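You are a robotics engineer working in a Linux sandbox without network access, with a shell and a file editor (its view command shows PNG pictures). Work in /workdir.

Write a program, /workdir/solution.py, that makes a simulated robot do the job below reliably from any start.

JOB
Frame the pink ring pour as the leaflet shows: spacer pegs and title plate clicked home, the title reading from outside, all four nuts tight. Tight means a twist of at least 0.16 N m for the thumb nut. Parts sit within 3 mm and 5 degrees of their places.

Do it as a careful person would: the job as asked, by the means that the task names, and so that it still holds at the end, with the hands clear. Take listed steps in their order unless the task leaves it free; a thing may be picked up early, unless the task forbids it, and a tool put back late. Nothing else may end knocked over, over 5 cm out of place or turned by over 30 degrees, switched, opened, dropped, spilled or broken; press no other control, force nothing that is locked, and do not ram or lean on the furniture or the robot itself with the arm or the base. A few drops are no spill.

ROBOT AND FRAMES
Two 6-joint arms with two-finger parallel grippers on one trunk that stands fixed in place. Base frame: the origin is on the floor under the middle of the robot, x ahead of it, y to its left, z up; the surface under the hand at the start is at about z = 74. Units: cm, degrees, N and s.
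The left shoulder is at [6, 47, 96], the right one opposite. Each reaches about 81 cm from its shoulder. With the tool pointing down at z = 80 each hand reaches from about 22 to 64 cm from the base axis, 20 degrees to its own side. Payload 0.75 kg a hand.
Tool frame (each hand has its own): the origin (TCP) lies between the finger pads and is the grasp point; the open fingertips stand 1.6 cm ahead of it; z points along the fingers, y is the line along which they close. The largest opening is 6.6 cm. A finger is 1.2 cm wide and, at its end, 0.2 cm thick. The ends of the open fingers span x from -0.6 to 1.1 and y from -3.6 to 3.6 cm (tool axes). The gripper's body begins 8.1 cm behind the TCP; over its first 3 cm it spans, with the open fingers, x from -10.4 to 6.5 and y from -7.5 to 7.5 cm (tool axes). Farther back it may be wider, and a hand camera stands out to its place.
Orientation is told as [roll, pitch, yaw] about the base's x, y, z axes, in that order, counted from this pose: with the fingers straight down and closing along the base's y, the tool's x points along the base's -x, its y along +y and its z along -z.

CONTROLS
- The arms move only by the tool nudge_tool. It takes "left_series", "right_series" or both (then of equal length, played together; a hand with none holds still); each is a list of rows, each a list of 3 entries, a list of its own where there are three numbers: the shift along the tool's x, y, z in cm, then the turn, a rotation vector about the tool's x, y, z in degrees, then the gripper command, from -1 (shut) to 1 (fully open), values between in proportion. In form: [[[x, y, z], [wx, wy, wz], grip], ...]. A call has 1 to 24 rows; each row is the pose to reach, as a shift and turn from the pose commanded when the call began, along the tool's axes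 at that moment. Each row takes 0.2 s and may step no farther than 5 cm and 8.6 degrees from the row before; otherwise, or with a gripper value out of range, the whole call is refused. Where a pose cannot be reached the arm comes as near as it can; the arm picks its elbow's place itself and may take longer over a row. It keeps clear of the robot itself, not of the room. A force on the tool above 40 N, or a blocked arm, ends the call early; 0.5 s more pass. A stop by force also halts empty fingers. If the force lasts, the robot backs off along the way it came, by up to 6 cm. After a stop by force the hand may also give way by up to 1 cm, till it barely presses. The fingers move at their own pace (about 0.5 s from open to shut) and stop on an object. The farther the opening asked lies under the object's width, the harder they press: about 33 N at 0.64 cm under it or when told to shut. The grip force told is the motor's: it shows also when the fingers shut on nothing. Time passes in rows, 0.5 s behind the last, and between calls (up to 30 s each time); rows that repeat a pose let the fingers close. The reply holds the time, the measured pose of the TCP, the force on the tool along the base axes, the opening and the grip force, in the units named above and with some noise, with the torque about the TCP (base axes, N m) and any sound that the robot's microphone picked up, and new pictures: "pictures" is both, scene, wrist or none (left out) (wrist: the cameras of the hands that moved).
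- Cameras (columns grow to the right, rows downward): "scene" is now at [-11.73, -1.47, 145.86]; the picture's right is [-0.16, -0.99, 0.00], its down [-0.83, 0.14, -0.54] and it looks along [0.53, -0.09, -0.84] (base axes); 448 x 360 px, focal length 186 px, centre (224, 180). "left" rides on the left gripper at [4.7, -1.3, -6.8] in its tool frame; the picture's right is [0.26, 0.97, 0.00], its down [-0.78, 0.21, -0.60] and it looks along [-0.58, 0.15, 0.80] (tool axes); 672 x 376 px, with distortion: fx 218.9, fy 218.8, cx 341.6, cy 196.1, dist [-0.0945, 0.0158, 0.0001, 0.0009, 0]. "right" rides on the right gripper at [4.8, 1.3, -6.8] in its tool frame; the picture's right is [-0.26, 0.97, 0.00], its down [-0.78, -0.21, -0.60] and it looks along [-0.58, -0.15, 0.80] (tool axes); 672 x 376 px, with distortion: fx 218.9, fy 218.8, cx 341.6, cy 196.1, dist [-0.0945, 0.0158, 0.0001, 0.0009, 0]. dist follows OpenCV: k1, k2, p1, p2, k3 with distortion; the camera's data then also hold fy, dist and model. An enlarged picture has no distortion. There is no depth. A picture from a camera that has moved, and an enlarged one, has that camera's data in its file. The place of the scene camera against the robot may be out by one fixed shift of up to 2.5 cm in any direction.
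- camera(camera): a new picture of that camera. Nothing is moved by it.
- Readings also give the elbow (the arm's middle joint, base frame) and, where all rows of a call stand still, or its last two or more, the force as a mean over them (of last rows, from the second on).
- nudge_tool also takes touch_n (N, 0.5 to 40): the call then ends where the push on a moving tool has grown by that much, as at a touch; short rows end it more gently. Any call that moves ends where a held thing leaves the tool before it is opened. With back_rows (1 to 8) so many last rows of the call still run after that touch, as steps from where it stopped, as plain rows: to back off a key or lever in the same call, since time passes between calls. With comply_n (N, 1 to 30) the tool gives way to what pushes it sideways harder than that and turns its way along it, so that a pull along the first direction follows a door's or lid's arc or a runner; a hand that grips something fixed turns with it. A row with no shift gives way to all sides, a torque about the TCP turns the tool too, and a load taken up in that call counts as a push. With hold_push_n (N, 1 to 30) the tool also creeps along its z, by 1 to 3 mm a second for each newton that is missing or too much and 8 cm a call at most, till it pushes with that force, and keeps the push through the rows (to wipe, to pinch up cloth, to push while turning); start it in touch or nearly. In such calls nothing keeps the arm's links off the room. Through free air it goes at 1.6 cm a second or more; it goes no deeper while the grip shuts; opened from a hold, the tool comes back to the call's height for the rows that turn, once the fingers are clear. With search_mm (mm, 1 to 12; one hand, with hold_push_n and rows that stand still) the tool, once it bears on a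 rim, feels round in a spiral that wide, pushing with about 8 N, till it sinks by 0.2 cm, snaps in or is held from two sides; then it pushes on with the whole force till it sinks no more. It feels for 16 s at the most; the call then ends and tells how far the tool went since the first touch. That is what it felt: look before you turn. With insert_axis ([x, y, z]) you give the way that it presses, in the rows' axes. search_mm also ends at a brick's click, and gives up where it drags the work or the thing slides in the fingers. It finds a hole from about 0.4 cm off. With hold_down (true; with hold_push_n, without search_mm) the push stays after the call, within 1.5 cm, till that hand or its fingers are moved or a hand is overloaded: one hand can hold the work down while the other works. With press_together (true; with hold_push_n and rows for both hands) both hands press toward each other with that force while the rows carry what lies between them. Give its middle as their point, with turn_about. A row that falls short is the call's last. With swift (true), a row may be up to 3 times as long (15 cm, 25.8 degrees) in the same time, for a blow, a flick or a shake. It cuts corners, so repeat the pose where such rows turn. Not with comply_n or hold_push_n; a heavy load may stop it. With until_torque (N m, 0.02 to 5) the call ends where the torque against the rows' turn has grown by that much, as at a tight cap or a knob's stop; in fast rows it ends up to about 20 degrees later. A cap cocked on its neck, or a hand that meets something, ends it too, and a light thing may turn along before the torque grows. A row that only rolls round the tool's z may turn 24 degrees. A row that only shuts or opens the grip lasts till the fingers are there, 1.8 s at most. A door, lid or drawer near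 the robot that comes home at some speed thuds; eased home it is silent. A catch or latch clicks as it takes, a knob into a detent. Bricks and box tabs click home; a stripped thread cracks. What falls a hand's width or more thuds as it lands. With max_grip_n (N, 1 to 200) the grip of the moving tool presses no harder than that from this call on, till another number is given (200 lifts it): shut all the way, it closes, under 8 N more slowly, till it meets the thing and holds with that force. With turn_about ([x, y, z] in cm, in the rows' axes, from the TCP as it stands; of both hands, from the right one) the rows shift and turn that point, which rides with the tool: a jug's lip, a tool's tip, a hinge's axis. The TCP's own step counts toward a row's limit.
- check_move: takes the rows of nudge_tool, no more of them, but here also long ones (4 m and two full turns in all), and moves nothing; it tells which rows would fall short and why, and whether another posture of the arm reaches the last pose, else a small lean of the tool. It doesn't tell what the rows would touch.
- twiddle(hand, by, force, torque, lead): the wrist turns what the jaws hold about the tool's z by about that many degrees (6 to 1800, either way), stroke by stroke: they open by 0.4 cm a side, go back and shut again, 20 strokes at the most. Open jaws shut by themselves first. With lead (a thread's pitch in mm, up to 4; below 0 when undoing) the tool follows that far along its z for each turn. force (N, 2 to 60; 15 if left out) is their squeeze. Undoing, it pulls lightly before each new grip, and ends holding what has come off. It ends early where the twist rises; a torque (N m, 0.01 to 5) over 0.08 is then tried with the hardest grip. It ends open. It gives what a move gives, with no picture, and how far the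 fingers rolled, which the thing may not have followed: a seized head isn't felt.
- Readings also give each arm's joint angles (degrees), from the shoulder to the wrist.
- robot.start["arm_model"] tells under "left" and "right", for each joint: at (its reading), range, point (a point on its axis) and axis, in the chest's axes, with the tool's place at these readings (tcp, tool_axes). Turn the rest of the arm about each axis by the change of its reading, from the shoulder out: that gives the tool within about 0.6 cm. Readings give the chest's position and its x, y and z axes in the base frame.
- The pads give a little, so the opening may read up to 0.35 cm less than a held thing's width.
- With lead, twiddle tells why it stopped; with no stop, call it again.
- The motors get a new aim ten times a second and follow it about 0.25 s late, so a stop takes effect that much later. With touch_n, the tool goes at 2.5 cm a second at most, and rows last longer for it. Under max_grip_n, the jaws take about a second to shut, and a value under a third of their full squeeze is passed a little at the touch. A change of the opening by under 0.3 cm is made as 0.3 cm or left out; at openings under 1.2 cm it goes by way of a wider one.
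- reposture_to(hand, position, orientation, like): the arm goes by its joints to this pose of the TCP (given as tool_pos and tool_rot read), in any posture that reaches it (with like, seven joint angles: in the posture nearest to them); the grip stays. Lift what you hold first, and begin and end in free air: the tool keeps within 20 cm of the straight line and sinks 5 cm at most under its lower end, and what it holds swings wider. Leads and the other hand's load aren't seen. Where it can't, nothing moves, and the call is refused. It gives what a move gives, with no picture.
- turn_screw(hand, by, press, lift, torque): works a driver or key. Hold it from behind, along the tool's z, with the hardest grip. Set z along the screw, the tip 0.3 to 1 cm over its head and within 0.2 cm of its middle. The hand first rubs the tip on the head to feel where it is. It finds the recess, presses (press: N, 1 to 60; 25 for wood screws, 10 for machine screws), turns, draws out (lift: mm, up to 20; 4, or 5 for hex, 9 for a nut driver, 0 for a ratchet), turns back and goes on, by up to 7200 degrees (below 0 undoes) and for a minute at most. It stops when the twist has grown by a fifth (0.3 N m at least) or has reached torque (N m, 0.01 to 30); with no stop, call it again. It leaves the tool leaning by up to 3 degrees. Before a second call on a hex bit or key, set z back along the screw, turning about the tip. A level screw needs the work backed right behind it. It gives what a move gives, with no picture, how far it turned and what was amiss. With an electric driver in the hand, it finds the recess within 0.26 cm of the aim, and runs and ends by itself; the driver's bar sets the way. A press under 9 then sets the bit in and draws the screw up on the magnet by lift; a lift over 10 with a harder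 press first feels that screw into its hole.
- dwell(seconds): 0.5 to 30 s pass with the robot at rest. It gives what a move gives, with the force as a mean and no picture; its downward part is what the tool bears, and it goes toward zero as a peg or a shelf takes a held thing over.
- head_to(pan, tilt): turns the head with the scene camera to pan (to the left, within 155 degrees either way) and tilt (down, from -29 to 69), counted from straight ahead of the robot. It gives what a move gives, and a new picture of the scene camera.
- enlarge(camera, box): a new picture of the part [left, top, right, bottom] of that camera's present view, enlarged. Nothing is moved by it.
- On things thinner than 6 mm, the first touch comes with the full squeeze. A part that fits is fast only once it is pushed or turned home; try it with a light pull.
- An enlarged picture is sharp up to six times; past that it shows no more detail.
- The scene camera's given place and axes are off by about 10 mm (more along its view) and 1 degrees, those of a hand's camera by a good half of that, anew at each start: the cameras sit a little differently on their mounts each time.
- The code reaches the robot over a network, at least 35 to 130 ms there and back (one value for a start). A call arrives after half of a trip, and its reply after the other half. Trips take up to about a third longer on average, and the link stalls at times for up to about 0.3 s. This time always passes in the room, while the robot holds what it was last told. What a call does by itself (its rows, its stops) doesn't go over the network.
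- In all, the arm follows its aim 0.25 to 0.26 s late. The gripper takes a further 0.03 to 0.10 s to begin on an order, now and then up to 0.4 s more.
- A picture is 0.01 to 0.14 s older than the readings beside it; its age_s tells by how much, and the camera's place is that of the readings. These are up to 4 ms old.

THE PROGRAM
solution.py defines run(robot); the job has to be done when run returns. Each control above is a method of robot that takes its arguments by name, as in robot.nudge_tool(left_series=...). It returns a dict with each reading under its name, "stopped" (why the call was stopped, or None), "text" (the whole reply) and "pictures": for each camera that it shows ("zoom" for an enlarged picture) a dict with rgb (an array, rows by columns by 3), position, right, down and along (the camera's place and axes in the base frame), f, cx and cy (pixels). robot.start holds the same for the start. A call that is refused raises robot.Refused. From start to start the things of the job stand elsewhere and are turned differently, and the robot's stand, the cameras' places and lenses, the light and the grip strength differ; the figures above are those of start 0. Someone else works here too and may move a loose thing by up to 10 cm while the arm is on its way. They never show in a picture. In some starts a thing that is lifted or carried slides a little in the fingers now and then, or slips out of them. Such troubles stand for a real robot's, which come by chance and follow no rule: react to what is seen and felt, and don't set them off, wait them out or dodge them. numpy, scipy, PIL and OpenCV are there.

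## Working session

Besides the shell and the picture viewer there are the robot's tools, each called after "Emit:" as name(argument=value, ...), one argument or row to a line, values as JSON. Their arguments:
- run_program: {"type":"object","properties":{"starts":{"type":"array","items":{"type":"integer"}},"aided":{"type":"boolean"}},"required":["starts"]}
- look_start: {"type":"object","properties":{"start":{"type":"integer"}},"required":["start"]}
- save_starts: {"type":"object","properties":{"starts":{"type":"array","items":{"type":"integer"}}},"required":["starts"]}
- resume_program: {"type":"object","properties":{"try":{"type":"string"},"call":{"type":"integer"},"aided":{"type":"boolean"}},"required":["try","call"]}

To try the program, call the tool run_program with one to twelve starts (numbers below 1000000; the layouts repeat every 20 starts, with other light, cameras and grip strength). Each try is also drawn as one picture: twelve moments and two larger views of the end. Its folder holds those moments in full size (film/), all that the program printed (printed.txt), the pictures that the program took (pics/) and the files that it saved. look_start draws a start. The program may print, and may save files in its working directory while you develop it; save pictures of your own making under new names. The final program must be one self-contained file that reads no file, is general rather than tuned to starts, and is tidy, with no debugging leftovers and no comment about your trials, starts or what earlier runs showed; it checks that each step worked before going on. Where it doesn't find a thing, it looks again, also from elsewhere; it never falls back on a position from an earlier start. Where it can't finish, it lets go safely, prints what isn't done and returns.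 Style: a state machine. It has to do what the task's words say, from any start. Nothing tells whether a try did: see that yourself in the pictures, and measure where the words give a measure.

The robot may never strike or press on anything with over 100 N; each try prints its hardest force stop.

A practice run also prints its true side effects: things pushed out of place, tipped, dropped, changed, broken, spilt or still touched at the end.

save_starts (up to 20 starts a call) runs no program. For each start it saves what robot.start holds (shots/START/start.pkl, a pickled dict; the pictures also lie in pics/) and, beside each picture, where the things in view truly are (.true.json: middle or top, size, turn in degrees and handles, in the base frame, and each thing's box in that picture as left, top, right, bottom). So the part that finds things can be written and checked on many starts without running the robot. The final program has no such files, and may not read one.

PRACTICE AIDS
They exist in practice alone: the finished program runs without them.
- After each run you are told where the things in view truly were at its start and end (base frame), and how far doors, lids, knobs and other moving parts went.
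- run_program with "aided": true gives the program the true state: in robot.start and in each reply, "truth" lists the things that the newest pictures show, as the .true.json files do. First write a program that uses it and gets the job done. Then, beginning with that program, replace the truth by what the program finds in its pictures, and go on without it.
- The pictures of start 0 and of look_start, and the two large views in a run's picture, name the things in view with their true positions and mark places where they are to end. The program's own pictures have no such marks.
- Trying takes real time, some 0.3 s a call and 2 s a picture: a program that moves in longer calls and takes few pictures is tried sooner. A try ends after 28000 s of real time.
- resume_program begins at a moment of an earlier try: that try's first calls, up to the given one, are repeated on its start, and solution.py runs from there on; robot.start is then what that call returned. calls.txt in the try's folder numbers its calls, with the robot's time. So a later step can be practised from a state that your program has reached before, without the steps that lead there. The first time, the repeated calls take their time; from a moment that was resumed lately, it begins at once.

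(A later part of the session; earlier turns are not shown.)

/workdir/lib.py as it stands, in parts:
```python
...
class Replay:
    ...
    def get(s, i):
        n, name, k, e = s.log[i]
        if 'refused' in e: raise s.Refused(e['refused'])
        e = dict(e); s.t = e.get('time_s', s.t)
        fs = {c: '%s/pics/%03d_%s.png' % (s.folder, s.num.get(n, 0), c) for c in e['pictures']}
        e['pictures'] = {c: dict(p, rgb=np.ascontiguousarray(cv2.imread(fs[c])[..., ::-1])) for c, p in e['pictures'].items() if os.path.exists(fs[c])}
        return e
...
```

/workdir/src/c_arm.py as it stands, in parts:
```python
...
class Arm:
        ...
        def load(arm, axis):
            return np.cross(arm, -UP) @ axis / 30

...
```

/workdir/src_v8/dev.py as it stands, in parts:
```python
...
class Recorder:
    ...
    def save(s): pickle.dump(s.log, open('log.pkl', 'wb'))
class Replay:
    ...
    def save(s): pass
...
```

```bash
cd /workdir && cat src/j_fitting.py
```

```text
# ---------------------------------------------------------------------------- fitting the parts

TIGHT, SNUG = 0.22, 0.1  # N m
PITCH, STROKE, NUT_OPENING = 0.1, 138, 3.6

# The hand's ways under the picture's edge and out again, as arguments of `edgewise`; the last has step and rest too.
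UNDER_ON_BARS = ((9.8, 1.6, 21), (9.2, -0.85, 20), (5.2, -0.9, 20))
UNDER_ON_FRAME = ((9.4, 2.2, 33), (8.9, -0.35, 33), (7.2, -0.45, 26), (5.2, -0.35, 22))
DRAWING_OUT = ((6.2, -0.3, 23, 0.3, 2), (7.2, -0.4, 26, 0.4, 0), (8.6, -0.3, 33, 0.4, 0), (9.6, 6.2, 33, 1.5, 0))


def edgewise(y, z, pitch, skew, width=WIDEST):
    """The tool pose that points at the picture's left edge and has its lower fingertip at (0, y, z)."""
    R = turn((pitch, 0, 0)) @ rot_z(skew) @ turn((90, 0, 0))
    return pose(R, np.array([0, y, z + 1.5 * R[2, 0]]) - R @ (TIP - [0, width / 2, 0]))


def propped(angle):
    """The picture with its left edge raised, and the rim of its right edge against the pegs' cones."""
    return shift(0, -5.45, 0) @ twist([0, 0, 0, angle, 0, 0]) @ shift(0, 5.55, 0)


class Fitter:
    """Puts each kind of part on its seat and makes it fast. `fast` tells whether the last one clicked or got tight."""

    def __init__(self, hands):
        self.hands, self.bench = hands, hands.bench
        self.fast, self.torque, self.presses, self.skew = False, TIGHT, 0, 0

    def insert(self, place):
        """Bring the held part into its place on the frame. Tells whether it went in; if so, it has been let go."""
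        self.fast, self.torque, self.presses = False, TIGHT, 0
        self.hands.arm.heard.clear()
        skills = {PEGS: self._insert_peg, PAINTINGS: self._insert_painting, NUTS: self._start_nut,
                  PLATES: self._insert_plate}
        return skills.get(self.hands.thing.kind, self._insert_rail)(place)

    def measure(self, seat, wide):
        """Where the part on a seat is, in that seat's axes, as seen by a hand. None if it is not there."""
        hands, bench, kind = self.hands, self.bench, seat.kind
        thing = Thing(kind, bench.back @ seat.pose)
        overhead = bench.locate(hands.arm, wide, [thing.solid()])
        place = thing.pose = bench.seen_back @ seat.pose
        view = hands.view(wide, thing)
        if kind.small or kind is PAINTINGS:
            fit = examine(thing, view, bench.screens())
        else:
            fit = best_fit(Fit(view + overhead, kind.shape, shift(z=z) @ place, (0.1, 0.1, 0.3, 1, 2, 0.5),
                               others=bench.screens()) for z in (0, 1.3))
        if fit.quality < (SURE if kind.small else 0.5):
            return None
        return min((inverse(place) @ fit.pose @ spin for spin in kind.turns), key=lambda T: abs(yaw_of(T)))

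    def judge(self, kind, seen):
        """Whether a measured part is caught on its seat, so that it can be made fast, and whether it is done.

        A part that is home makes no second click, so one that lies flush after two full presses is done too.
        """
        if seen is None:
            return False, False
        off, height, tilt = distance(seen, np.eye(4)), seen[2, 3], tilt_of(seen)
        if kind is PAINTINGS:
            return True, height < 0.35 and near(seen, np.eye(4), 0.22, 2.5)
        if not kind.small:
            return False, off < 0.3 and height < 0.4
        most_off, most_tilt = {PEGS: (0.22, 6.5), PLATES: (0.5, 15), NUTS: (1.1, 15)}[kind]
        caught = off < most_off and tilt < most_tilt and -0.4 < height < 1.2
        pressed_home = self.presses > 1 and height < 0.19 and tilt < most_tilt / 1.6
        return caught, caught and (pressed_home or self.fast and height < 0.28)

    # pegs and plate

    def _click(self, point):
        """Push harder and harder, until the part snaps in."""
        arm = self.hands.arm
        for force in (5, 10, 14, 18, 22, 26):
            arm.push(-force * UP, point)
            self.fast = "snap" in " ".join(arm.heard)
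            if self.fast:
                break

    def _push_in(self, target, pins):
        """Feel the pins, whose tips are at a point of the held part, into their holes and click them home."""
        hands = self.hands
        hands.line_up(target, 1.05, pins)
        hands.bring(target, 0.75, 0.25)
        hands.arm.rub(0.22, 0.4)
        self._click(apply(hands.held, pins))
        if self.fast or hands.height_over(target) < 0.4:
            hands.let_go()
            return True
        hands.arm.push(np.zeros(3), rest=0)
        return False

    def _insert_peg(self, place):
        return self._push_in(self.hands.hover(place, 1.9)[0], (0, 0, -1.5))

    def _insert_plate(self, place):
        """The rail has play on its studs, so its holes are measured on their own."""
        hands, seat = self.hands, LOWER_SEATS[0].pose
        _, view = hands.hover(place, 2.4)
        rail = Fit(view, LOWER_RAIL[:1] + PLATE_HOLES, self.bench.seen_back @ seat, (0.05, 0.05, 0.01, 0.05, 0.05, 0.2),
                   (8, 5, 3, 3), [hands.thing.solid()])
        return self._push_in(rail.pose @ inverse(seat) @ place, (0, 0, -1.1))

    def _best_tool(self, tools, width, kind):
        """Choose an arm and one of some tool poses, each given with a cost of its own. Gives its index."""
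        hands = self.hands
        own_costs, poses = zip(*tools)
        costs = np.array([hands.costs(arm, poses, width, Thing(kind, None)) + own_costs + 2 * (arm is not hands.arm)
                          for arm in hands.arms])
        if costs.min() == np.inf:
            raise Setback("no hand reaches that place on the frame")
        arm, index = np.unravel_index(costs.argmin(), costs.shape)
        hands.use(hands.arms[arm])
        return index

    def press(self, kind, seen):
        """Press the plate or a peg home with the fingertips."""
        width = 1.7 if kind is PEGS else 0
        tools = [(abs(tilt) / 8, levelled(seen, seen[2, 3]) @ holding((0, 0, abs(tilt) / 100), spin, tilt))
                 for spin in range(0, 360, 30) for tilt in range(-36, 37, 12)]
        goal, arm = tools[self._best_tool(tools, width, PLATES)][1], self.hands.arm
        arm.set_opening(width)
        arm.heard.clear()
        self.hands.go(shift(z=2) @ goal)
        arm.line_up(shift(z=0.25) @ goal)
        arm.move(shift(z=-0.3) @ goal, 0.25, rest=2)
        self._click(TIP)
        self.presses += 1
        arm.push(np.zeros(3), rest=0)
        arm.set_opening(3)
        arm.withdraw(7)

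    # rails

    def _insert_rail(self, place):
        """Thread the rail onto its studs, and slide it down bearing outward, so that the laps pass each other."""
        hands = self.hands
        lap = hands.thing.kind.shape[1].low[2]
        top = STUD_TOP - lap
        target, _ = hands.hover(place, top + 1.3)
        hands.line_up(target, top + 0.25, (0, 0, lap), 0.25)
        if hands.feel_down(target, top - 0.7, True) > top - 0.5:
            return False
        outward = shift(*self.bench.back[:3, :3] @ unit(place[:3, 3]) * 0.4)
        hands.arm.move(outward @ hands.arm.goal)
        if hands.feel_down(outward @ target, top - 1.5, False) > top - 1.2 or self._has_tipped():
            return False
        if hands.feel_down(outward @ target, 0.15, False) > 0.45:
            return False
        hands.let_go()
        return True

    def _has_tipped(self):
        """Whether the held rail has tipped in the fingers, as it does when one end stays on the tip of its stud."""
        hands, thing, wide = self.hands, self.hands.thing, self.hands.arm.look()
        thing.pose, grip = wide.tool @ hands.held, shift(*apply(inverse(hands.held), TIP))
        view = [wide] + self.bench.locate(hands.arm, wide, [thing.solid()])
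        fit = best_fit(Fit(view, thing.kind.shape, thing.pose @ grip @ pose(rot_y(pitch)) @ inverse(grip),
                           (0.3, 0.1, 0.3, 0.4, 3, 1), (12, 8, 5, 3, 3), self.bench.screens()) for pitch in (0, -6, 6))
        tipped = fit.quality > 0.5 and tilt_of(fit.pose) > 3.5
        if tipped:
            hands.held = inverse(wide.tool) @ fit.pose
        return tipped

    # nuts

    def _start_nut(self, place):
        """Rub the nut about on its stud's tip until it sinks onto it, and give it a first half turn."""
        hands, arm = self.hands, self.hands.arm
        target, _ = hands.hover(place, 2.3)
        foot = np.array([0, 0, -1.2])
        hands.line_up(target, 1.4, foot)
        hands.bring(target, 1.0, 0.2)
        arm.rub(0.2, 0.55)
        for radius in (0.25, 0.4):
            if hands.height_over(target) > 0.68:
                miss = apply(target, foot) - apply(arm.tool() @ hands.held, foot)
                arm.shift_by_wrist(apply(hands.held, foot), miss * [1, 1, 0])
                arm.rub(radius, 0.05)
        if hands.height_over(target) > 0.72:
            return False
        hold, angles = inverse(target) @ arm.goal, np.arange(0, np.clip(155 - arm.wrist_roll(), 1, 200), 8)
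        arm.follow([target @ flat(0, 0, -PITCH * angle / 360, -angle) @ hold for angle in angles], rest=1)
        hands.let_go()
        return True

    def tighten(self, nut, height):
        """Run a nut down stroke by stroke, from a height over its seat, and turn it slowly once it is snug."""
        hands, place = self.hands, levelled(nut, nut[2, 3] - height)
        tools = [(0, place @ flat(0, 0, 0.1, yaw) @ NUT_GRIP) for yaw in range(0, 360, 45)]
        goal, arm = tools[self._best_tool(tools, 2.0, NUTS)][1], hands.arm
        goal = goal @ flat(0, 0, 0, -arm.side * arm.joints_for(goal)[5])
        arm.set_opening(NUT_OPENING)
        hands.go(shift(z=2.2) @ goal)
        with hands.trying(goal):
            hands.reach_round(goal, NUTS.name)
        arm.relax()
        for _ in range(12):
            if height > 0.12:
                arm.roll_to(-STROKE)
            place, centred = self._centre_on_nut(place, height)
            if not centred:
                break
            start = arm.wrist_roll()
            hands.shut_on(2.0, NUTS.name)
            snug = arm.roll_to(STROKE, 23 if height > 0.3 else 11.5, until_torque=SNUG)
            height = max(height - PITCH * (arm.wrist_roll() - start) / 360, 0.13)
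            arm.open_to(NUT_OPENING)
            if snug:
                self._last_turn()
                break
        arm.withdraw()

    def _centre_on_nut(self, place, height):
        """Keep the open fingers round the nut, which takes the frame along if it is gripped askew."""
        arm = self.hands.arm
        fit = Fit([arm.look()], NUT, shift(z=height) @ place, (0.3, 0.3, 0.1, 1, 1, 0.1), (6, 4, 3, 2))
        if fit.quality > 0.6:
            place = flat(*fit.pose[:2, 3], place[2, 3])
        grip = np.array([0, 0, 1.2])
        miss = (place[:3, 3] - apply(arm.tool(), grip)) * [1, 1, 0]
        if 0.1 < np.linalg.norm(miss) < 0.6:
            arm.shift_by_wrist(grip, miss)
        over_rail = apply(arm.tool(), TIP)[2] - place[2, 3] + 1.2
        return place, np.linalg.norm(miss) < 0.6 and 0.1 < over_rail < 0.75

    def _last_turn(self):
        arm = self.hands.arm
        if arm.wrist_roll() > 60:
            arm.roll_to(60)
        self.hands.shut_on(2.0, NUTS.name)
        torque, self.torque = self.torque, max(self.torque - 0.015, 0.19)
        self.fast = arm.roll_to(arm.wrist_roll() + 39, 3, until_torque=torque)
        arm.open_to(NUT_OPENING)

    # the picture

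    def _best_skew(self, arm, origin, path):
        """How far askew the hand must come so as to reach both the picture and its place."""
        place = self.bench.back @ PAINTING_SEAT.pose
        ways = [(origin, way) for way in path] + [(place, way[:3]) for way in DRAWING_OUT]
        return max((0, 5, 10, 15), key=lambda skew: min(9, *(arm.slack(T @ edgewise(*way, skew)) for T, way in ways)))

    def take_painting(self, thing):
        """The picture is wider than the hand opens, so the left hand takes it by its edge, from the side."""
        hands, arm = self.hands, self.hands.arms[0]
        arm.set_opening(WIDEST)
        fit = examine(thing, [hands.look_from(apply(thing.pose, (0, 2, 1.8)), 12, [arm])], ())
        if fit.quality < 0.6:
            hands.failures.append(arm.goal)
            raise Setback("the picture is not where it was seen")
        path, foot = UNDER_ON_BARS, fit.pose
        if self.bench.is_over_frame(thing):
            path, foot = UNDER_ON_FRAME, self.bench.seen_back @ PAINTING_SEAT.pose
        T = thing.pose = levelled(fit.pose, foot[2, 3])
        skew = self.skew = self._best_skew(arm, T, path)
        above, beside, *under = (T @ edgewise(*way, skew) for way in path)
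        arm.travel(above, CARRY_HEIGHT + 2.5, rest=2)
        arm.line_up(beside, TIP - [0, WIDEST / 2, 0], tolerance=0.2, spin_tolerance=3)
        for goal in under:
            arm.move(goal, 0.8, rest=2)
        for width in (5.2, 3.8, 2.6, 0):
            arm.open_to(width)
        if abs(arm.width - 1.75) > 0.4:
            raise Setback("the fingers missed the picture")
        hands.lift(thing, inverse(edgewise(4.85, 0.9, 0, skew, 0)), shift(z=4.8) @ arm.goal)

    def _insert_painting(self, place):
        target, _ = self.hands.hover(place @ propped(19), 4.4)
        self.hands.line_up(target, 1.3, (0, -5.55, 0), 0.8)
        self.lay_painting(target @ inverse(propped(19)))
        return True

    def lay_painting(self, place):
        """Set the picture's right edge down, lower its left edge, and draw the lower finger out from under it."""
        hands, arm = self.hands, self.hands.arm
        hands.bring(place @ propped(19), 0, 0.3)
        lower, higher = (apply(place @ propped(angle), (0, 5.5, 0.9)) for angle in (12, 19))
        lowered = shift(*lower - higher) @ arm.goal
        arm.move(lowered, 0.3, rest=2)
        hands.thing = None
        for width in (2.4, 3.2, 4.2, 5.4, WIDEST):
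            arm.open_to(width)
            if arm.tool()[2, 3] > lowered[2, 3] + 0.55:
                arm.move(shift(z=-0.3) @ arm.goal, rest=2)
        for y, z, pitch, step, rest in DRAWING_OUT:
            arm.move(place @ edgewise(y, z, pitch, self.skew), step, rest)

    def nudge_painting(self, seen):
        """Push the edge that stands out most to its place, and upward, so that the picture drops over the cones."""
        place, pushes = self.bench.seen_back @ PAINTING_SEAT.pose, []
        for side in (flat(0, 0, 0, yaw) for yaw in range(0, 360, 90)):
            for point in ((7.6, -4.5, 0), (7.6, 0, 0), (7.6, 4.5, 0)):
                excess, _, rise = apply(inverse(place @ side) @ seen @ side, point) - point
                pushes += [(abs(tilt) / 12 + abs(point[1]) / 20 - 12 * excess, excess, place @ side,
                            holding((7.75, point[1], max(rise, 0) + 0.9), spin, tilt))
                           for spin in (-90, 90) for tilt in (-24, -12, 0, 12, 24)]
        tools = [(cost, side @ touch) for cost, _, side, touch in pushes]
        _, excess, side, touch = pushes[self._best_tool(tools, 0, PLATES)]
        arm, start = self.hands.arm, side @ shift(excess + 0.7) @ touch
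        arm.set_opening(0)
        self.hands.go(shift(z=3) @ start)
        arm.line_up(start, tolerance=0.15, spin_tolerance=4)
        arm.move(side @ shift(excess) @ touch, 0.15)
        arm.move(side @ shift(-0.15, 0, 0.6) @ touch, 0.15, rest=3)
        arm.move(side @ shift(0.6, 0, 0.6) @ touch, 0.4)
        arm.withdraw()
```

```bash
cd /workdir && sed -n 250,345p runs/057_start210/calls.txt | cut -c1-260; ls runs/057_start210/pics | tail -150 | grep png | tr '\n' ' '
```

```text
250 385.2 s nudge_tool
251 386.4 s nudge_tool
252 387.6 s nudge_tool
253 388.8 s nudge_tool
254 390.7 s nudge_tool
255 392.7 s nudge_tool
256 393.7 s nudge_tool
257 394.7 s nudge_tool
258 395.8 s nudge_tool
259 396.8 s nudge_tool
260 398.0 s nudge_tool
261 399.4 s nudge_tool
262 400.5 s nudge_tool
263 401.7 s nudge_tool
264 403.3 s nudge_tool
265 408.7 s nudge_tool
266 412.4 s nudge_tool
267 416.8 s nudge_tool
268 416.9 s camera
269 417.0 s enlarge
270 421.1 s nudge_tool
271 421.1 s camera
272 423.1 s nudge_tool
273 424.2 s nudge_tool
274 425.4 s nudge_tool
275 426.6 s nudge_tool
276 427.8 s nudge_tool
277 428.9 s nudge_tool
278 430.1 s nudge_tool
279 435.5 s nudge_tool
280 436.7 s nudge_tool
281 436.7 s camera
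282 436.8 s enlarge
283 438.1 s nudge_tool
284 439.3 s nudge_tool
285 440.5 s nudge_tool
286 441.6 s nudge_tool
287 442.9 s nudge_tool
288 444.1 s nudge_tool
289 445.4 s nudge_tool
290 446.5 s nudge_tool
291 447.7 s nudge_tool
292 448.9 s nudge_tool
293 454.3 s nudge_tool
294 459.7 s nudge_tool
295 465.1 s nudge_tool
296 470.5 s nudge_tool
297 471.2 s nudge_tool
298 472.6 s nudge_tool
299 478.0 s nudge_tool
300 479.4 s nudge_tool
301 484.8 s nudge_tool
302 484.8 s camera
303 484.9 s enlarge
304 487.4 s nudge_tool
305 487.5 s camera
306 487.6 s enlarge
307 490.3 s nudge_tool
308 490.3 s camera
309 490.4 s enlarge
310 493.2 s nudge_tool
311 494.3 s nudge_tool
312 495.5 s nudge_tool
313 496.7 s nudge_tool
314 497.9 s nudge_tool
315 499.0 s nudge_tool
316 500.2 s nudge_tool
317 501.4 s nudge_tool
318 502.5 s nudge_tool
319 503.7 s nudge_tool
320 509.1 s nudge_tool
321 514.5 s nudge_tool
322 519.9 s nudge_tool
323 520.6 s nudge_tool
324 522.0 s nudge_tool
325 527.4 s nudge_tool
326 528.8 s nudge_tool
327 534.1 s nudge_tool
328 534.2 s camera
329 534.3 s enlarge
330 537.0 s nudge_tool
331 537.1 s camera
332 537.1 s enlarge
333 541.3 s nudge_tool
334 542.5 s nudge_tool
335 543.6 s nudge_tool
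336 544.8 s nudge_tool
337 546.0 s nudge_tool
338 547.2 s nudge_tool
339 548.4 s nudge_tool
340 553.8 s nudge_tool
341 559.2 s nudge_tool
342 564.6 s nudge_tool
343 565.4 s nudge_tool
344 566.7 s nudge_tool
345 568.1 s nudge_tool
203_right.png 204_zoom.png 205_zoom.png 209_left.png 210_zoom.png 219_left.png 220_zoom.png 230_right.png 231_zoom.png 240_right.png 241_zoom.png 242_zoom.png 258_right.png 259_zoom.png 260_zoom.png 263_left.png 278_left.png 279_zoom.png 306_right.png 307_zoom.png 310_right.png 320_right.png 321_zoom.png 343_right.png 344_zoom.png 346_right.png 347_zoom.png 349_right.png 350_zoom.png 371_right.png 372_zoom.png 374_right.png 375_zoom.png 391_right.png 392_zoom.png 398_right.png 407_zoom.png 409_zoom.png 411_zoom.png 413_zoom.png 416_zoom.png 418_zoom.png 420_zoom.png 422_zoom.png 424_zoom.png 426_zoom.png 428_zoom.png 431_zoom.png 433_zoom.png 435_zoom.png 437_zoom.png 439_zoom.png 441_zoom.png 443_zoom.png 445_zoom.png 449_zoom.png 451_zoom.png 453_zoom.png 455_zoom.png 457_zoom.png 459_zoom.png 462_zoom.png 464_zoom.png 466_zoom.png 468_zoom.png 470_zoom.png 472_zoom.png 474_zoom.png 476_zoom.png 480_zoom.png 482_zoom.png 484_zoom.png 486_zoom.png 488_zoom.png 490_zoom.png 
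```

```bash
cd /workdir && cat src/h_hands.py
```

```text
# ---------------------------------------------------------------------------- taking and setting down

CARRY_HEIGHT = 85.5


class Way:
    """How an arm takes a thing and where it brings it: a tool pose, and the pose of the thing at the end."""

    def __init__(self, cost, arm, thing, width, pick, target):
        self.cost, self.arm, self.thing, self.width, self.pick, self.target = cost, arm, thing, width, pick, target


def cheapest(ways):
    return min(filter(None, ways), key=lambda way: way.cost, default=None)


class Hands:
    """The skills that all parts need: choosing a grip, taking a part, and bringing it over its place.

    One hand works at a time. `arm` is that one, `thing` what it holds, and `held` that thing's pose in the tool.
    `failures` are tool poses at which something went wrong, so that the next try is made in another way.
    """

    def __init__(self, arms, bench):
        self.arms, self.bench, self.arm = arms, bench, arms[0]
        self.thing, self.held, self.failures = None, None, []

    # choosing

    def doubt(self, T):
        """A cost for the failures at or near a tool pose."""
        tip = T @ shift(*TIP)
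        return sum(1 + 3 * (angle_between(T, F) < 35) for F in self.failures if distance(tip, F @ shift(*TIP)) < 2.5)

    @contextmanager
    def trying(self, T):
        """Count a setback in what follows as a failure at this tool pose."""
        self.failures.append(T)
        yield
        self.failures.pop()

    def costs(self, arm, tools, width, thing):
        """The cost of each of some tool poses: awkward joints, and fingers close to other things."""
        costs, spare = np.array([arm.strain(T) for T in tools]), thing.kind.spare
        usable = np.flatnonzero(costs < np.inf)
        if len(usable):
            hand = np.r_[hand_points(width + spare), hand_points(width)[:12]]
            points = np.array([apply(tools[i], hand) for i in usable])
            gap = least_gap(points, self.bench.obstacles(thing), spare - 0.3)
            floor = least_gap(points, self.bench.ground(), 0.3)
            crowding = 12 * (spare - 0.3 - gap) ** 2 + 8 * (0.3 - floor)
            costs[usable] += np.where((gap < -0.15) | (floor < -0.05), np.inf, crowding)
            costs[usable] += [self.doubt(tools[i]) for i in usable]
        return costs

    def way(self, arm, thing, place, holds):
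        """The best way for this arm to bring a thing to a place (None: only to take it), if there is one."""
        kind, best = thing.kind, None
        for own_cost, width, hold in sorted(holds, key=lambda hold: hold[0]):
            limit = best.cost if best else np.inf
            if own_cost > limit:
                break
            picks = [thing.pose @ spin @ hold for spin in kind.turns]
            costs = self.costs(arm, picks, width, thing) + [angle_between(arm.goal, T) / 200 for T in picks]
            cost, pick, target = own_cost + costs.min(), picks[costs.argmin()], None
            if place is not None and cost < limit:
                costs = self.costs(arm, [shift(z=0.2) @ place @ spin @ hold for spin in kind.turns], width, thing)
                cost += costs.min()
                target = place @ kind.turns[costs.argmin()] @ hold @ inverse(pick) @ thing.pose
            if cost < limit:
                best = Way(cost, arm, thing, width, pick, target)
        return best

    def best_way(self, thing, place, holds):
        return cheapest(self.way(arm, thing, place, holds) for arm in self.arms)

    def best_spot(self, thing, place=None):
        """Where to put a thing down so that it is out of the way, and easily brought to a place from there."""
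        kind, best = thing.kind, (np.inf, None)
        first = self.best_way(thing, None, kind.holds)
        if first is None:
            return best
        arms = [first.arm]
        if place is not None:
            arms.append(min(self.arms, key=lambda arm: arm.stretch(place @ holding(UP))))

        def bother(T):
            reaches = [np.hypot(*(T[:3, 3] - arm.shoulder)[:2]) for arm in arms]
            return sum((reach / 50) ** 4 for reach in reaches) + distance(T, thing.pose) / 40

        for tried, spot in enumerate(sorted(self.bench.free_spots(thing), key=bother)[:40]):
            if tried >= 24 // len(kind.turns) + 2 and best[0] < 8:
                break
            there = self.best_way(thing, spot, kind.holds)
            onward = there and self.best_way(Thing(kind, spot), place, kind.mounting)
            if onward and max(there.cost, onward.cost) < best[0]:
                best = max(there.cost, onward.cost), spot
        return best

    def best_righting(self, thing):
        """The way to where a fallen thing rights itself or, failing that, to where it can be righted from."""
        kind, spots = thing.kind, sorted(self.bench.free_spots(thing), key=lambda T: distance(T, thing.pose))
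        spots = spots[:len(spots) // 2 + 1:len(spots) * len(kind.righting[0]) // 64 + 1]

        def way(thing, spots, stage):
            return cheapest(self.best_way(thing, spot @ T, kind.rolling) for spot in spots for T in kind.righting[stage]
                            if stage == 0 or way(Thing(kind, spot @ T), [spot], stage - 1))

        return next(filter(None, (way(thing, spots, stage) for stage in range(len(kind.righting)))), None)

    def needs_righting(self, thing):
        """Whether a thing has fallen over, or lies so awkwardly that it can only be taken like a fallen one."""
        if thing.has_fallen() or not (thing.remembered and thing.kind.rolling):
            return thing.has_fallen()
        return self.best_way(thing, None, thing.kind.holds) is None and self.best_righting(thing) is not None

    # looking

    def use(self, arm):
        """Get the other arm out of the way."""
        self.arm = arm
        for other in self.arms:
            if other is not arm:
                other.park()

    def go(self, goal, height=CARRY_HEIGHT):
        self.arm.travel(goal, height if distance(self.arm.goal, goal) > 4 else 0, rest=3)

    def look_from(self, point, away, arms=None):
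        """Bring a hand's camera to see a point, with the tool `away` from it."""
        options = []
        for arm in arms or self.arms:
            outward = heading(point - arm.shoulder)
            for tilt in (0, 12, 24, 36):
                for spin in range(-90, 91, 30):
                    R = lean(outward, tilt) @ rot_z(outward + spin) @ TOOL_DOWN
                    T = pose(R, point - away * R[:, 2])
                    options.append((arm.strain(T) + tilt / 12 + self.doubt(T) + 2 * (arm is not self.arm), arm, T))
        cost, arm, T = min(options, key=lambda option: option[0])
        if cost == np.inf:
            raise Setback("no hand can look there")
        self.use(arm)
        self.go(T)
        return arm.look()

    def view(self, wide, thing):
        if not thing.kind.small:
            return [wide]
        return [wide, self.arm.look_closer(wide, thing.pose[:3, 3], thing.kind.size + 1.5)]

    def confirm(self, thing, wide):
        """Find how a thing lies, in a hand's picture, and keep that in mind. Tells whether it is there at all."""
        bench = self.bench
        for guess in self.guesses(thing, wide):
            fit = examine(guess, self.view(wide, guess), bench.screens(thing), [(BOARD + TABLE, bench.board)])
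            thing.remembered = fit.quality >= SURE and not bench.is_mounted(Thing(thing.kind, fit.pose))
            if thing.remembered:
                thing.pose = fit.pose
                return True
        bench.refuted.append(Thing(thing.kind, thing.pose))
        return False

    def guesses(self, thing, wide):
        """Where a thing was seen and then, for the plate, where its colour shows near there in a hand's picture."""
        yield thing
        if thing.kind is PLATES:
            plates = [other for other in self.bench.spot_things([wide]) if other.kind is PLATES]
            yield from [other for other in plates if distance(other.pose, thing.pose) < 5][:1]

    def look_for(self, kinds, point):
        """Look round a point with a hand, and list the things of some kinds that were not known yet."""
        bench = self.bench
        for arm in self.arms:
            arm.set_opening(WIDEST)
        wide = self.look_from(point, 10)
        for thing in bench.spot_things([wide]) + bench.spot_on_frame([wide]):
            if thing.kind in kinds and bench.is_new(thing) and self.confirm(thing, wide) and bench.is_new(thing):
                bench.loose.append(thing)

    # taking

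    def fetch(self, thing, place, holds):
        """Take a thing so that it can be brought to a place. Gives its pose there, or None if no hand can do that."""
        way = self.best_way(thing, place, holds)
        for looks in range(3):
            if way is None:
                break
            self.use(way.arm)
            self.arm.set_opening(min(way.width + thing.kind.spare + 1, WIDEST))
            with self.trying(way.pick):
                self.go(way.pick @ shift(z=-6))
                if not self.confirm(thing, self.arm.look()):
                    raise Setback(f"the {thing.kind.name} is not where it was seen")
            before, way = way, self.best_way(thing, place, holds)
            thing.remembered = way is None
            if way and way.arm is before.arm and (looks == 2 or angle_between(before.pick, way.pick) < 20):
                self.arm.set_opening(way.width + thing.kind.spare)
                if angle_between(before.pick, way.pick) > 8:
                    self.go(way.pick @ shift(z=-4))
                self.grasp(way.pick, way.width, thing.kind.name)
                held = inverse(self.arm.tool()) @ thing.pose
                if thing.kind.small:
                    held[1, 3] = (inverse(way.pick) @ thing.pose)[1, 3]  # the fingers centre it
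                self.lift(thing, held, shift(z=2) @ way.pick)
                return way.target
        return None

    def reach_round(self, goal, name):
        self.arm.move(goal @ shift(z=-1.7), 1.2, rest=2)
        if self.arm.line_up(goal, axis=-goal[:3, 2], tolerance=0.12, spin_tolerance=2) > 0.45:
            self.arm.move(goal @ shift(z=-2), 0.8)
            raise Setback(f"the fingers do not get down round the {name}")

    def shut_on(self, width, name):
        self.arm.open_to(0)
        if abs(self.arm.width - width + 0.12) > 0.3:
            raise Setback(f"the fingers missed the {name}")

    def grasp(self, goal, width, name):
        with self.trying(goal):
            self.reach_round(goal, name)
            self.shut_on(width, name)

    def lift(self, thing, held, goal):
        self.thing, self.held, thing.remembered = thing, held, False
        self.bench.loose.remove(thing)
        self.arm.move(goal, 0.9)

    def check_hold(self, view):
        """See how the thing sits in the fingers. Tells whether it could be seen there."""
        thing, kind = self.thing, self.thing.kind

        def likelihood(fit):
            return fit.quality - np.linalg.norm((fit.pose - thing.pose)[:3, 3]) / 4

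        fit = max((Fit(view[-1:] if kind.small else view, kind.shape, thing.pose, kind.held, reaches)
                   for reaches in ((12, 8, 5, 3, 3), (6, 4, 3, 3))), key=likelihood)
        if fit.quality < 0.65:
            fit = max(fit, examine(thing, view, (), (), 3 * np.array(kind.held)), key=likelihood)
        if fit.quality >= 0.5:
            thing.pose, self.held = fit.pose, inverse(view[0].tool) @ fit.pose
        return fit.quality >= 0.5

    # bringing

    def carry(self, target, height):
        """Carry the thing to a height over its target. Gives the hand's view of it."""
        clear = CARRY_HEIGHT + (2.5 if self.thing.kind is PAINTINGS else 0)
        self.go(shift(z=height) @ target @ inverse(self.held), clear)
        self.thing.pose = self.arm.tool() @ self.held
        return self.view(self.arm.look(), self.thing)

    def hover(self, place, height):
        """Carry the thing to above a place on the frame and measure both afresh. Gives the target and the view."""
        bench = self.bench
        for _ in range(2):
            expected = bench.back
            view = self.carry(expected @ place, height)
            overhead = bench.locate(self.arm, view[0], [self.thing.solid()])
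            if near(expected, bench.back, 1.5, 5):
                break
        if not self.check_hold(view if self.thing.kind.small else view + overhead):
            raise Setback(f"the {self.thing.kind.name} is not to be seen in the fingers")
        return bench.seen_back @ place, view

    def height_over(self, target):
        """How far the fingertips are above where they will be when the thing is at its target."""
        return apply(self.arm.tool(), TIP)[2] - apply(target @ inverse(self.held), TIP)[2]

    def bring(self, target, height, step=0.5):
        """Move the held thing to a height over its target."""
        self.arm.move(shift(z=height) @ target @ inverse(self.held), step, rest=2)

    def line_up(self, target, height, point=(0, 0, 0), spin_tolerance=1.5):
        """Ease the held thing down to a height over its target, with one point of it right over its place."""
        self.bring(target, max(self.height_over(target) - 0.35, height + 0.3))
        self.arm.line_up(shift(z=height) @ target @ inverse(self.held), apply(self.held, point),
                         spin_tolerance=spin_tolerance)

    def feel_down(self, target, until, rubbing):
        """Lower the held thing to a height over its target, and rub it about where it catches. Gives its height."""
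        arm, height, stuck = self.arm, self.height_over(target), 0
        while height > until and stuck < 3:
            if rubbing or stuck:
                arm.rub(0.35 + 0.15 * stuck, 0.35)
            else:
                arm.move(shift(z=-0.5) @ arm.goal, 0.2, rest=1)
            before, height = height, self.height_over(target)
            stuck = stuck + 1 if height > before - 0.17 else 0
        return height

    def let_go(self):
        arm, spare = self.arm, self.thing.kind.spare
        self.thing = None
        if arm.brace.any():
            arm.push(np.zeros(3), rest=0)
        arm.open_to(arm.width + spare + 0.1)
        arm.withdraw()

    def set_down(self, target):
        thing = self.thing
        self.check_hold(self.carry(target, 1.4))
        self.line_up(target, 0.25, spin_tolerance=5)
        self.bring(target, -0.3, 0.25)
        self.let_go()
        thing.pose = target
        self.bench.loose.append(thing)

    def put_down(self):
        """Set the held thing on the nearest free spot that its present hold allows, at worst from a little above."""
        thing, arm = self.thing, self.arm
        spots = self.bench.free_spots(thing)
        spots.sort(key=lambda T: distance(T, arm.goal) + 9 * arm.stretch(T @ holding(UP)))
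        for height, most in ((0, 5), (0.6, 9), (1.3, np.inf)):
            for spot in spots:
                targets = [shift(z=height) @ spot @ spin for spin in thing.kind.turns]
                costs = self.costs(arm, [shift(z=0.2) @ T @ inverse(self.held) for T in targets], arm.width, thing)
                if costs.min() < most:
                    return self.set_down(targets[costs.argmin()])
        raise Setback(f"there is no room for the {thing.kind.name}")
```

```bash
cd /workdir && cat src/g_bench.py; cat an69.py; ls -la --time-style=full-iso runs/057_start*/printed.txt runs/056_start*/printed.txt
```

```text
# ---------------------------------------------------------------------------- what lies where

PIVOT, SWEEP = (1.4, 1.3), 15.6  # where on the board the frame can be turned, and the radius that this takes


class Bench:
    """What is known of the work board: the frame, which of its seats are filled, and the loose things."""

    def __init__(self, overview, back, seen_back):
        self.overview = overview
        self.home = self.back = self.seen_back = back
        self.filled, self.loose = [], []
        self.refuted = []  # sightings that a hand's close look did not bear out
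        overview.correction = back @ inverse(seen_back)
        self.board = back @ shift(z=-BACK_HEIGHT)
        self._find_board()

    def _fit_board(self, pictures, freedom, least):
        """The board's pose, if it is found, from at least so many guesses round where it was."""
        fits = []
        for x, y in sorted(np.ndindex(9, 9), key=lambda step: np.hypot(step[0] - 4, step[1] - 4)):
            guess = self.board @ shift(2.5 * (x - 4), 2.5 * (y - 4))
            fits.append(Fit(pictures, BOARD + RACKS, guess, freedom, (16, 12, 8, 5, 3, 2), [(SLAB, self.back)]))
            best = best_fit(fits)
            if best.quality > 0.6 and len(fits) >= least:
                return best.pose
        return None

    def _find_board(self):
        """Fit the board. Being wide, it also tells the head camera's slant better than the frame back does."""
        pictures = self._tiles()
        board = self._fit_board(pictures, (3, 3, 1, 2, 2, 3), 1)
        if board is not None:
            guess = slide_to_edges(pictures[1], BACK, board @ levelled(inverse(board) @ self.back, BACK_HEIGHT), 12)
            change = self.back @ inverse(Fit(pictures, BACK, guess, (2, 2, 0.01, 0.01, 0.01, 3)).pose)
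            self.board = levelled(change @ board, self.board[2, 3])
            self.overview.correction = change @ self.overview.correction

    def _tiles(self):
        return [self.overview.look(self.board @ shift(z=1), (-21, y - 17), (17, y + 17)) for y in (-31, 0, 31)]

    def frame(self):
        """The shape of the frame as far as it is built."""
        covered = PAINTING_SEAT in self.filled
        seats = [seat for seat in self.filled if not (covered and seat.kind is PEGS)]
        parts = [solid.placed(seat.pose) for seat in seats for solid in seat.kind.shape]
        return SLAB + STUDS + ([] if covered else GROMMETS) + parts

    def open_seats(self, seats):
        return [seat for seat in seats if seat not in self.filled]

    def ground(self):
        return [(BOARD + TABLE, self.board), (SLAB, self.back)]

    def obstacles(self, but=None):
        return ([(RACKS + BARS + LEAFLET, self.board), (self.frame()[len(SLAB):], self.back)]
                + [thing.solid() for thing in self.loose if thing is not but])

    def screens(self, but=None):
        """What may hide a thing from a camera."""
        return [(RACKS, self.board), (self.frame(), self.back)] + [
            thing.solid() for thing in self.loose if thing is not but and not thing.kind.small]

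    def station(self, yaw):
        """The frame's pose on the spot where it can be turned."""
        return flat(*apply(self.board, (*PIVOT, BACK_HEIGHT)), yaw)

    def drawn_out(self, station, azimuth, farthest):
        """The frame's pose when it is drawn from a station in some direction, as far as there is room."""
        rim = np.array([(x, y, -0.7) for x in np.linspace(-11, 11, 23) for y in np.linspace(-11, 11, 23)
                        if max(abs(x), abs(y)) > 10.9])
        poses = [shift(*rot_z(azimuth) @ [way, 0, 0]) @ station for way in range(farthest + 1)]
        others = [(RACKS + BARS, self.board)] + [thing.solid() for thing in self.loose
                                                 if self.sweep_gap(thing.kind, thing.pose) > 0.1]
        rims = np.array([apply(T, rim) for T in poses])
        blocked = (least_gap(rims, others) < 0.9) | (apply(inverse(self.board), rims)[..., 0].min(1) < BOARD[0].low[0])
        return poses[max(np.r_[blocked, True].argmax() - 1, 0)]

    def sweep_gap(self, kind, T):
        return np.hypot(*(apply(T, kind.footprint) - self.station(0)[:3, 3])[:, :2].T).min() - SWEEP

    def free_spots(self, thing):
        """Level places on the board for a thing, clear of the other things and of the turning frame."""
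        kind = thing.kind
        yaws = (0,) if len(kind.turns) > 2 else range(0, 360 // len(kind.turns), 45)
        spots = [self.board @ flat(x, y, kind.rest, yaw)
                 for x in np.arange(-16.4, 9, 2.4) for y in np.arange(-35, 36, 1.5) for yaw in yaws]
        feet = np.array([apply(T, kind.footprint) for T in spots])
        local = apply(inverse(self.board), feet)[..., :2]
        inside = (local > BOARD[0].low[:2] + 0.6) & (local < BOARD[0].high[:2] - 0.6)
        clear = least_gap(feet, self.obstacles(thing) + [(SLAB, self.back), (SLAB, self.home)]) > 1.3
        return [T for T, free in zip(spots, inside.all((1, 2)) & clear) if free and self.sweep_gap(kind, T) > 1]

    def watch(self, arm=None, others=()):
        """Find the frame with the head's camera: first where it was, then farther and farther off.

        Gives the picture, or None if the frame is not to be seen in it.
        """
        picture = self.overview.look(shift(*self.back[:3, 3]), (-16, -17), (20, 17))
        picture.blockers = [(hand_solids(arm.width) + [HOUSING], arm.tool())] if arm else []
        shape, fits = self.frame(), []

        def attempt(guess):
            fit = Fit([picture], shape, guess, (1.5, 1.5, 0.02, 0.1, 0.1, 3), others=others)
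            fit.quality *= fit.count > 100
            fits.append(fit)
            fits.sort(key=lambda fit: -fit.quality)

        def search(start, reach, yaws, enough):
            for yaw in yaws:
                if fits[0].quality < enough:
                    attempt(slide_to_edges(picture, shape, start @ flat(0, 0, 0, yaw), reach, others))

        attempt(self.back)
        search(self.back, 24, (0, -5, 5, -12, 12), 0.76)
        search(fits[0].pose, 16, (-2, 2), 0.66)
        search(self.back, 130, sorted(range(-42, 43, 6), key=abs), 0.6)
        for fit in fits[:3]:
            search(fit.pose, 16, (-2, 2, 0, -4, 4), 0.66)
        search(fits[0].pose, 16, (-1.5, 1.5, 0), 0.66)
        if fits[0].quality < 0.55:
            return None
        self.back = self.seen_back = levelled(fits[0].pose, self.home[2, 3])
        return picture

    def locate(self, arm, wide, others=()):
        """Find where the frame is for a hand, in its picture. Gives the head's pictures of it, tied to that view."""
        picture, shape = self.watch(arm, others), self.frame()
        fits = [Fit([wide], shape, guess, (0.3, 0.3, 0.1, 0.3, 0.3, 0.6), others=others)
                for guess in (self.back, slide_to_edges(wide, shape, self.back, 14, others))]
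        fits = [fit for fit in fits if fit.quality > 0.45 and near(fit.pose, self.back, 0.6 if picture else 2, 2.5)]
        self.seen_back = best_fit(fits).pose if fits else self.back
        if picture is None:
            return []
        picture.camera = self.seen_back @ inverse(self.back) @ picture.camera
        return [picture]

    def things(self, kind):
        return [thing for thing in self.loose if thing.kind is kind]

    def spot_things(self, pictures):
        """The loose things in some pictures, the likeliest of each kind first."""
        built, found = [(self.frame()[len(SLAB):], self.back)], []
        if self.open_seats([PAINTING_SEAT]):
            found += find_painting(pictures, self.board, built)
        if self.open_seats(LOWER_SEATS + UPPER_SEATS):
            found += find_rails(pictures, self.board, [(RACKS, self.board), (self.frame(), self.back)]
                                + [thing.solid() for thing in found])
        hiding = built + [thing.solid() for thing in found]
        for thing in Map(pictures, self.board, 1.0, hiding).small_things(self.back, self.open_seats(NUT_SEATS)):
            if self.is_over_frame(thing):
                picture = facing(pictures, thing.pose)
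                thing.pose[:3, 3] = picture.on_level(picture.pixels(thing.pose[:3, 3]), thing.pose[2, 3] + BACK_HEIGHT)
            found.append(thing)
        return found

    def spot_on_frame(self, pictures):
        """The small things that lie on top of the frame, away from its studs."""
        found = Map(pictures, self.board, BACK_HEIGHT + RAIL_HEIGHT + 1, ()).small_things(self.back)
        return [thing for thing in found if self.is_over_frame(thing)
                and all(distance(thing.pose, self.back @ seat.pose) > 1.2 for seat in NUT_SEATS)]

    def is_over_frame(self, thing):
        return abs(apply(inverse(self.back), thing.pose[:3, 3])[:2]).max() < 11

    def is_new(self, thing):
        """Whether a sighting adds to the list, which holds no more parts than there are seats for them."""
        known, seats = self.things(thing.kind), [seat for seat in self.open_seats(SEATS) if seat.kind is thing.kind]
        return len(known) < len(seats) and all(distance(thing.pose, other.pose) > 1.9 for other in known)

    def is_mounted(self, thing):
        return any(seat.kind is thing.kind and distance(self.back @ seat.pose, thing.pose) < 1 for seat in self.filled)

    def strikes(self, thing):
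        return sum(other.kind is thing.kind and distance(thing.pose, other.pose) < 2.2 for other in self.refuted)

    def survey(self):
        """Find the frame and the board, and list the loose things, with the head's camera."""
        if self.watch() is None:
            raise Setback("the frame is not to be seen")
        pictures = self._tiles()
        board = self._fit_board(pictures, (3, 3, 0.02, 0.1, 0.1, 3), 9)
        if board is not None:
            self.board = levelled(board, self.board[2, 3])
        self.loose = [thing for thing in self.loose if thing.remembered]
        for thing in sorted(self.spot_things(pictures), key=self.strikes):
            if self.is_new(thing) and self.strikes(thing) < 2:
                self.loose.append(thing)


import sys,time,io,contextlib,importlib
from lib56 import Replay
res=[]
for name in ('clean_056','solution'):
    S=importlib.import_module(name); r=Replay('runs/056_start100'); job=S.Job(r); state=job.prepare; k=0
    try:
        while state and r.n<150: state=job.step(state); k+=1
    except SystemExit as e: print(e)
    print(name,k,r.n,job.setbacks,len(job.bench.filled),job.bench.back[:3,3],[t.pose[:2,3].round(3).tolist() for t in job.bench.loose][:4])
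-rw-r--r-- 1 agent agent   41 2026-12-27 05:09:45.937235415 +0000 runs/056_start100/printed.txt
-rw-r--r-- 1 agent agent   42 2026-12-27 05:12:41.617123034 +0000 runs/056_start102/printed.txt
-rw-r--r-- 1 agent agent   41 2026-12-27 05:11:12.646885449 +0000 runs/056_start104/printed.txt
-rw-r--r-- 1 agent agent   41 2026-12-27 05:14:43.029626367 +0000 runs/056_start106/printed.txt
-rw-r--r-- 1 agent agent   41 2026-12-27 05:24:18.500706047 +0000 runs/056_start111/printed.txt
-rw-r--r-- 1 agent agent   42 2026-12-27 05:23:47.646913043 +0000 runs/056_start112/printed.txt
-rw-r--r-- 1 agent agent   41 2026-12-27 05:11:02.718885086 +0000 runs/056_start114/printed.txt
-rw-r--r-- 1 agent agent   41 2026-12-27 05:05:47.709266665 +0000 runs/056_start116/printed.txt
-rw-r--r-- 1 agent agent   42 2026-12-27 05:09:26.092933148 +0000 runs/056_start118/printed.txt
-rw-r--r-- 1 agent agent   41 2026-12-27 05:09:14.604966173 +0000 runs/056_start137/printed.txt
-rw-r--r-- 1 agent agent  210 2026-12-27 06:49:32.703101091 +0000 runs/057_start201/printed.txt
-rw-r--r-- 1 agent agent   79 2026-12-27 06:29:10.715855382 +0000 runs/057_start203/printed.txt
-rw-r--r-- 1 agent agent  206 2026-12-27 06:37:09.643073933 +0000 runs/057_start205/printed.txt
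-rw-r--r-- 1 agent agent   69 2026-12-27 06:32:58.371064749 +0000 runs/057_start207/printed.txt
-rw-r--r-- 1 agent agent   23 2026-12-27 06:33:40.307066282 +0000 runs/057_start208/printed.txt
-rw-r--r-- 1 agent agent   23 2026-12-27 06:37:59.953235057 +0000 runs/057_start209/printed.txt
-rw-r--r-- 1 agent agent 1561 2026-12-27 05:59:26.569057766 +0000 runs/057_start210/printed.txt
-rw-r--r-- 1 agent agent   23 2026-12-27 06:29:11.925731530 +0000 runs/057_start213/printed.txt
-rw-r--r-- 1 agent agent   23 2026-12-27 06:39:03.839078106 +0000 runs/057_start215/printed.txt
-rw-r--r-- 1 agent agent   23 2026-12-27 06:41:20.099083087 +0000 runs/057_start219/printed.txt
```

```bash
cd /workdir && sed -n 345,362p runs/057_start210/calls.txt | cut -c1-200; python3 - <<'E'
from PIL import Image, ImageDraw
import json
d='runs/057_start210/pics/'
names=['306_right','320_right','321_zoom','343_right','346_right','349_right','371_right','374_right','375_zoom','391_right','392_zoom','398_right']
W,H=560,330
S=Image.new('RGB',(W*3,H*4))
for i,n in enumerate(names):
    im=Image.open(d+n+'.png').convert('RGB'); im.thumbnail((W,H)); ImageDraw.Draw(im).text((4,4),n,fill=(255,255,0))
    S.paste(im,((i%3)*W,(i//3)*H))
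    j=json.load(open(d+n+'.json')); print(n,j.get('position'))
S.save('sheet210.png')
E
```

```text
345 568.1 s nudge_tool
346 573.5 s nudge_tool
347 573.6 s camera
348 573.6 s enlarge
349 576.8 s nudge_tool
350 577.6 s reposture_to
351 583.5 s nudge_tool
352 584.3 s nudge_tool
353 584.3 s camera
354 585.6 s nudge_tool
355 586.8 s nudge_tool
356 587.9 s nudge_tool
357 589.1 s nudge_tool
358 590.7 s nudge_tool
359 591.9 s nudge_tool
360 594.0 s nudge_tool
361 597.4 s nudge_tool
362 597.5 s enlarge
306_right [42.7, -13.41, 96.44]
320_right [35.97, -15.58, 90.79]
321_zoom [-10.43, 0.0, 147.13]
343_right [36.37, -15.76, 87.82]
346_right [36.15, -14.13, 91.05]
349_right [37.49, -14.91, 91.03]
371_right [38.8, -13.68, 88.77]
374_right [38.28, -11.86, 91.38]
375_zoom [-10.43, 0.0, 147.13]
391_right [37.69, -10.82, 88.65]
392_zoom [-10.44, 0.0, 147.13]
398_right [43.33, -35.89, 87.93]
```

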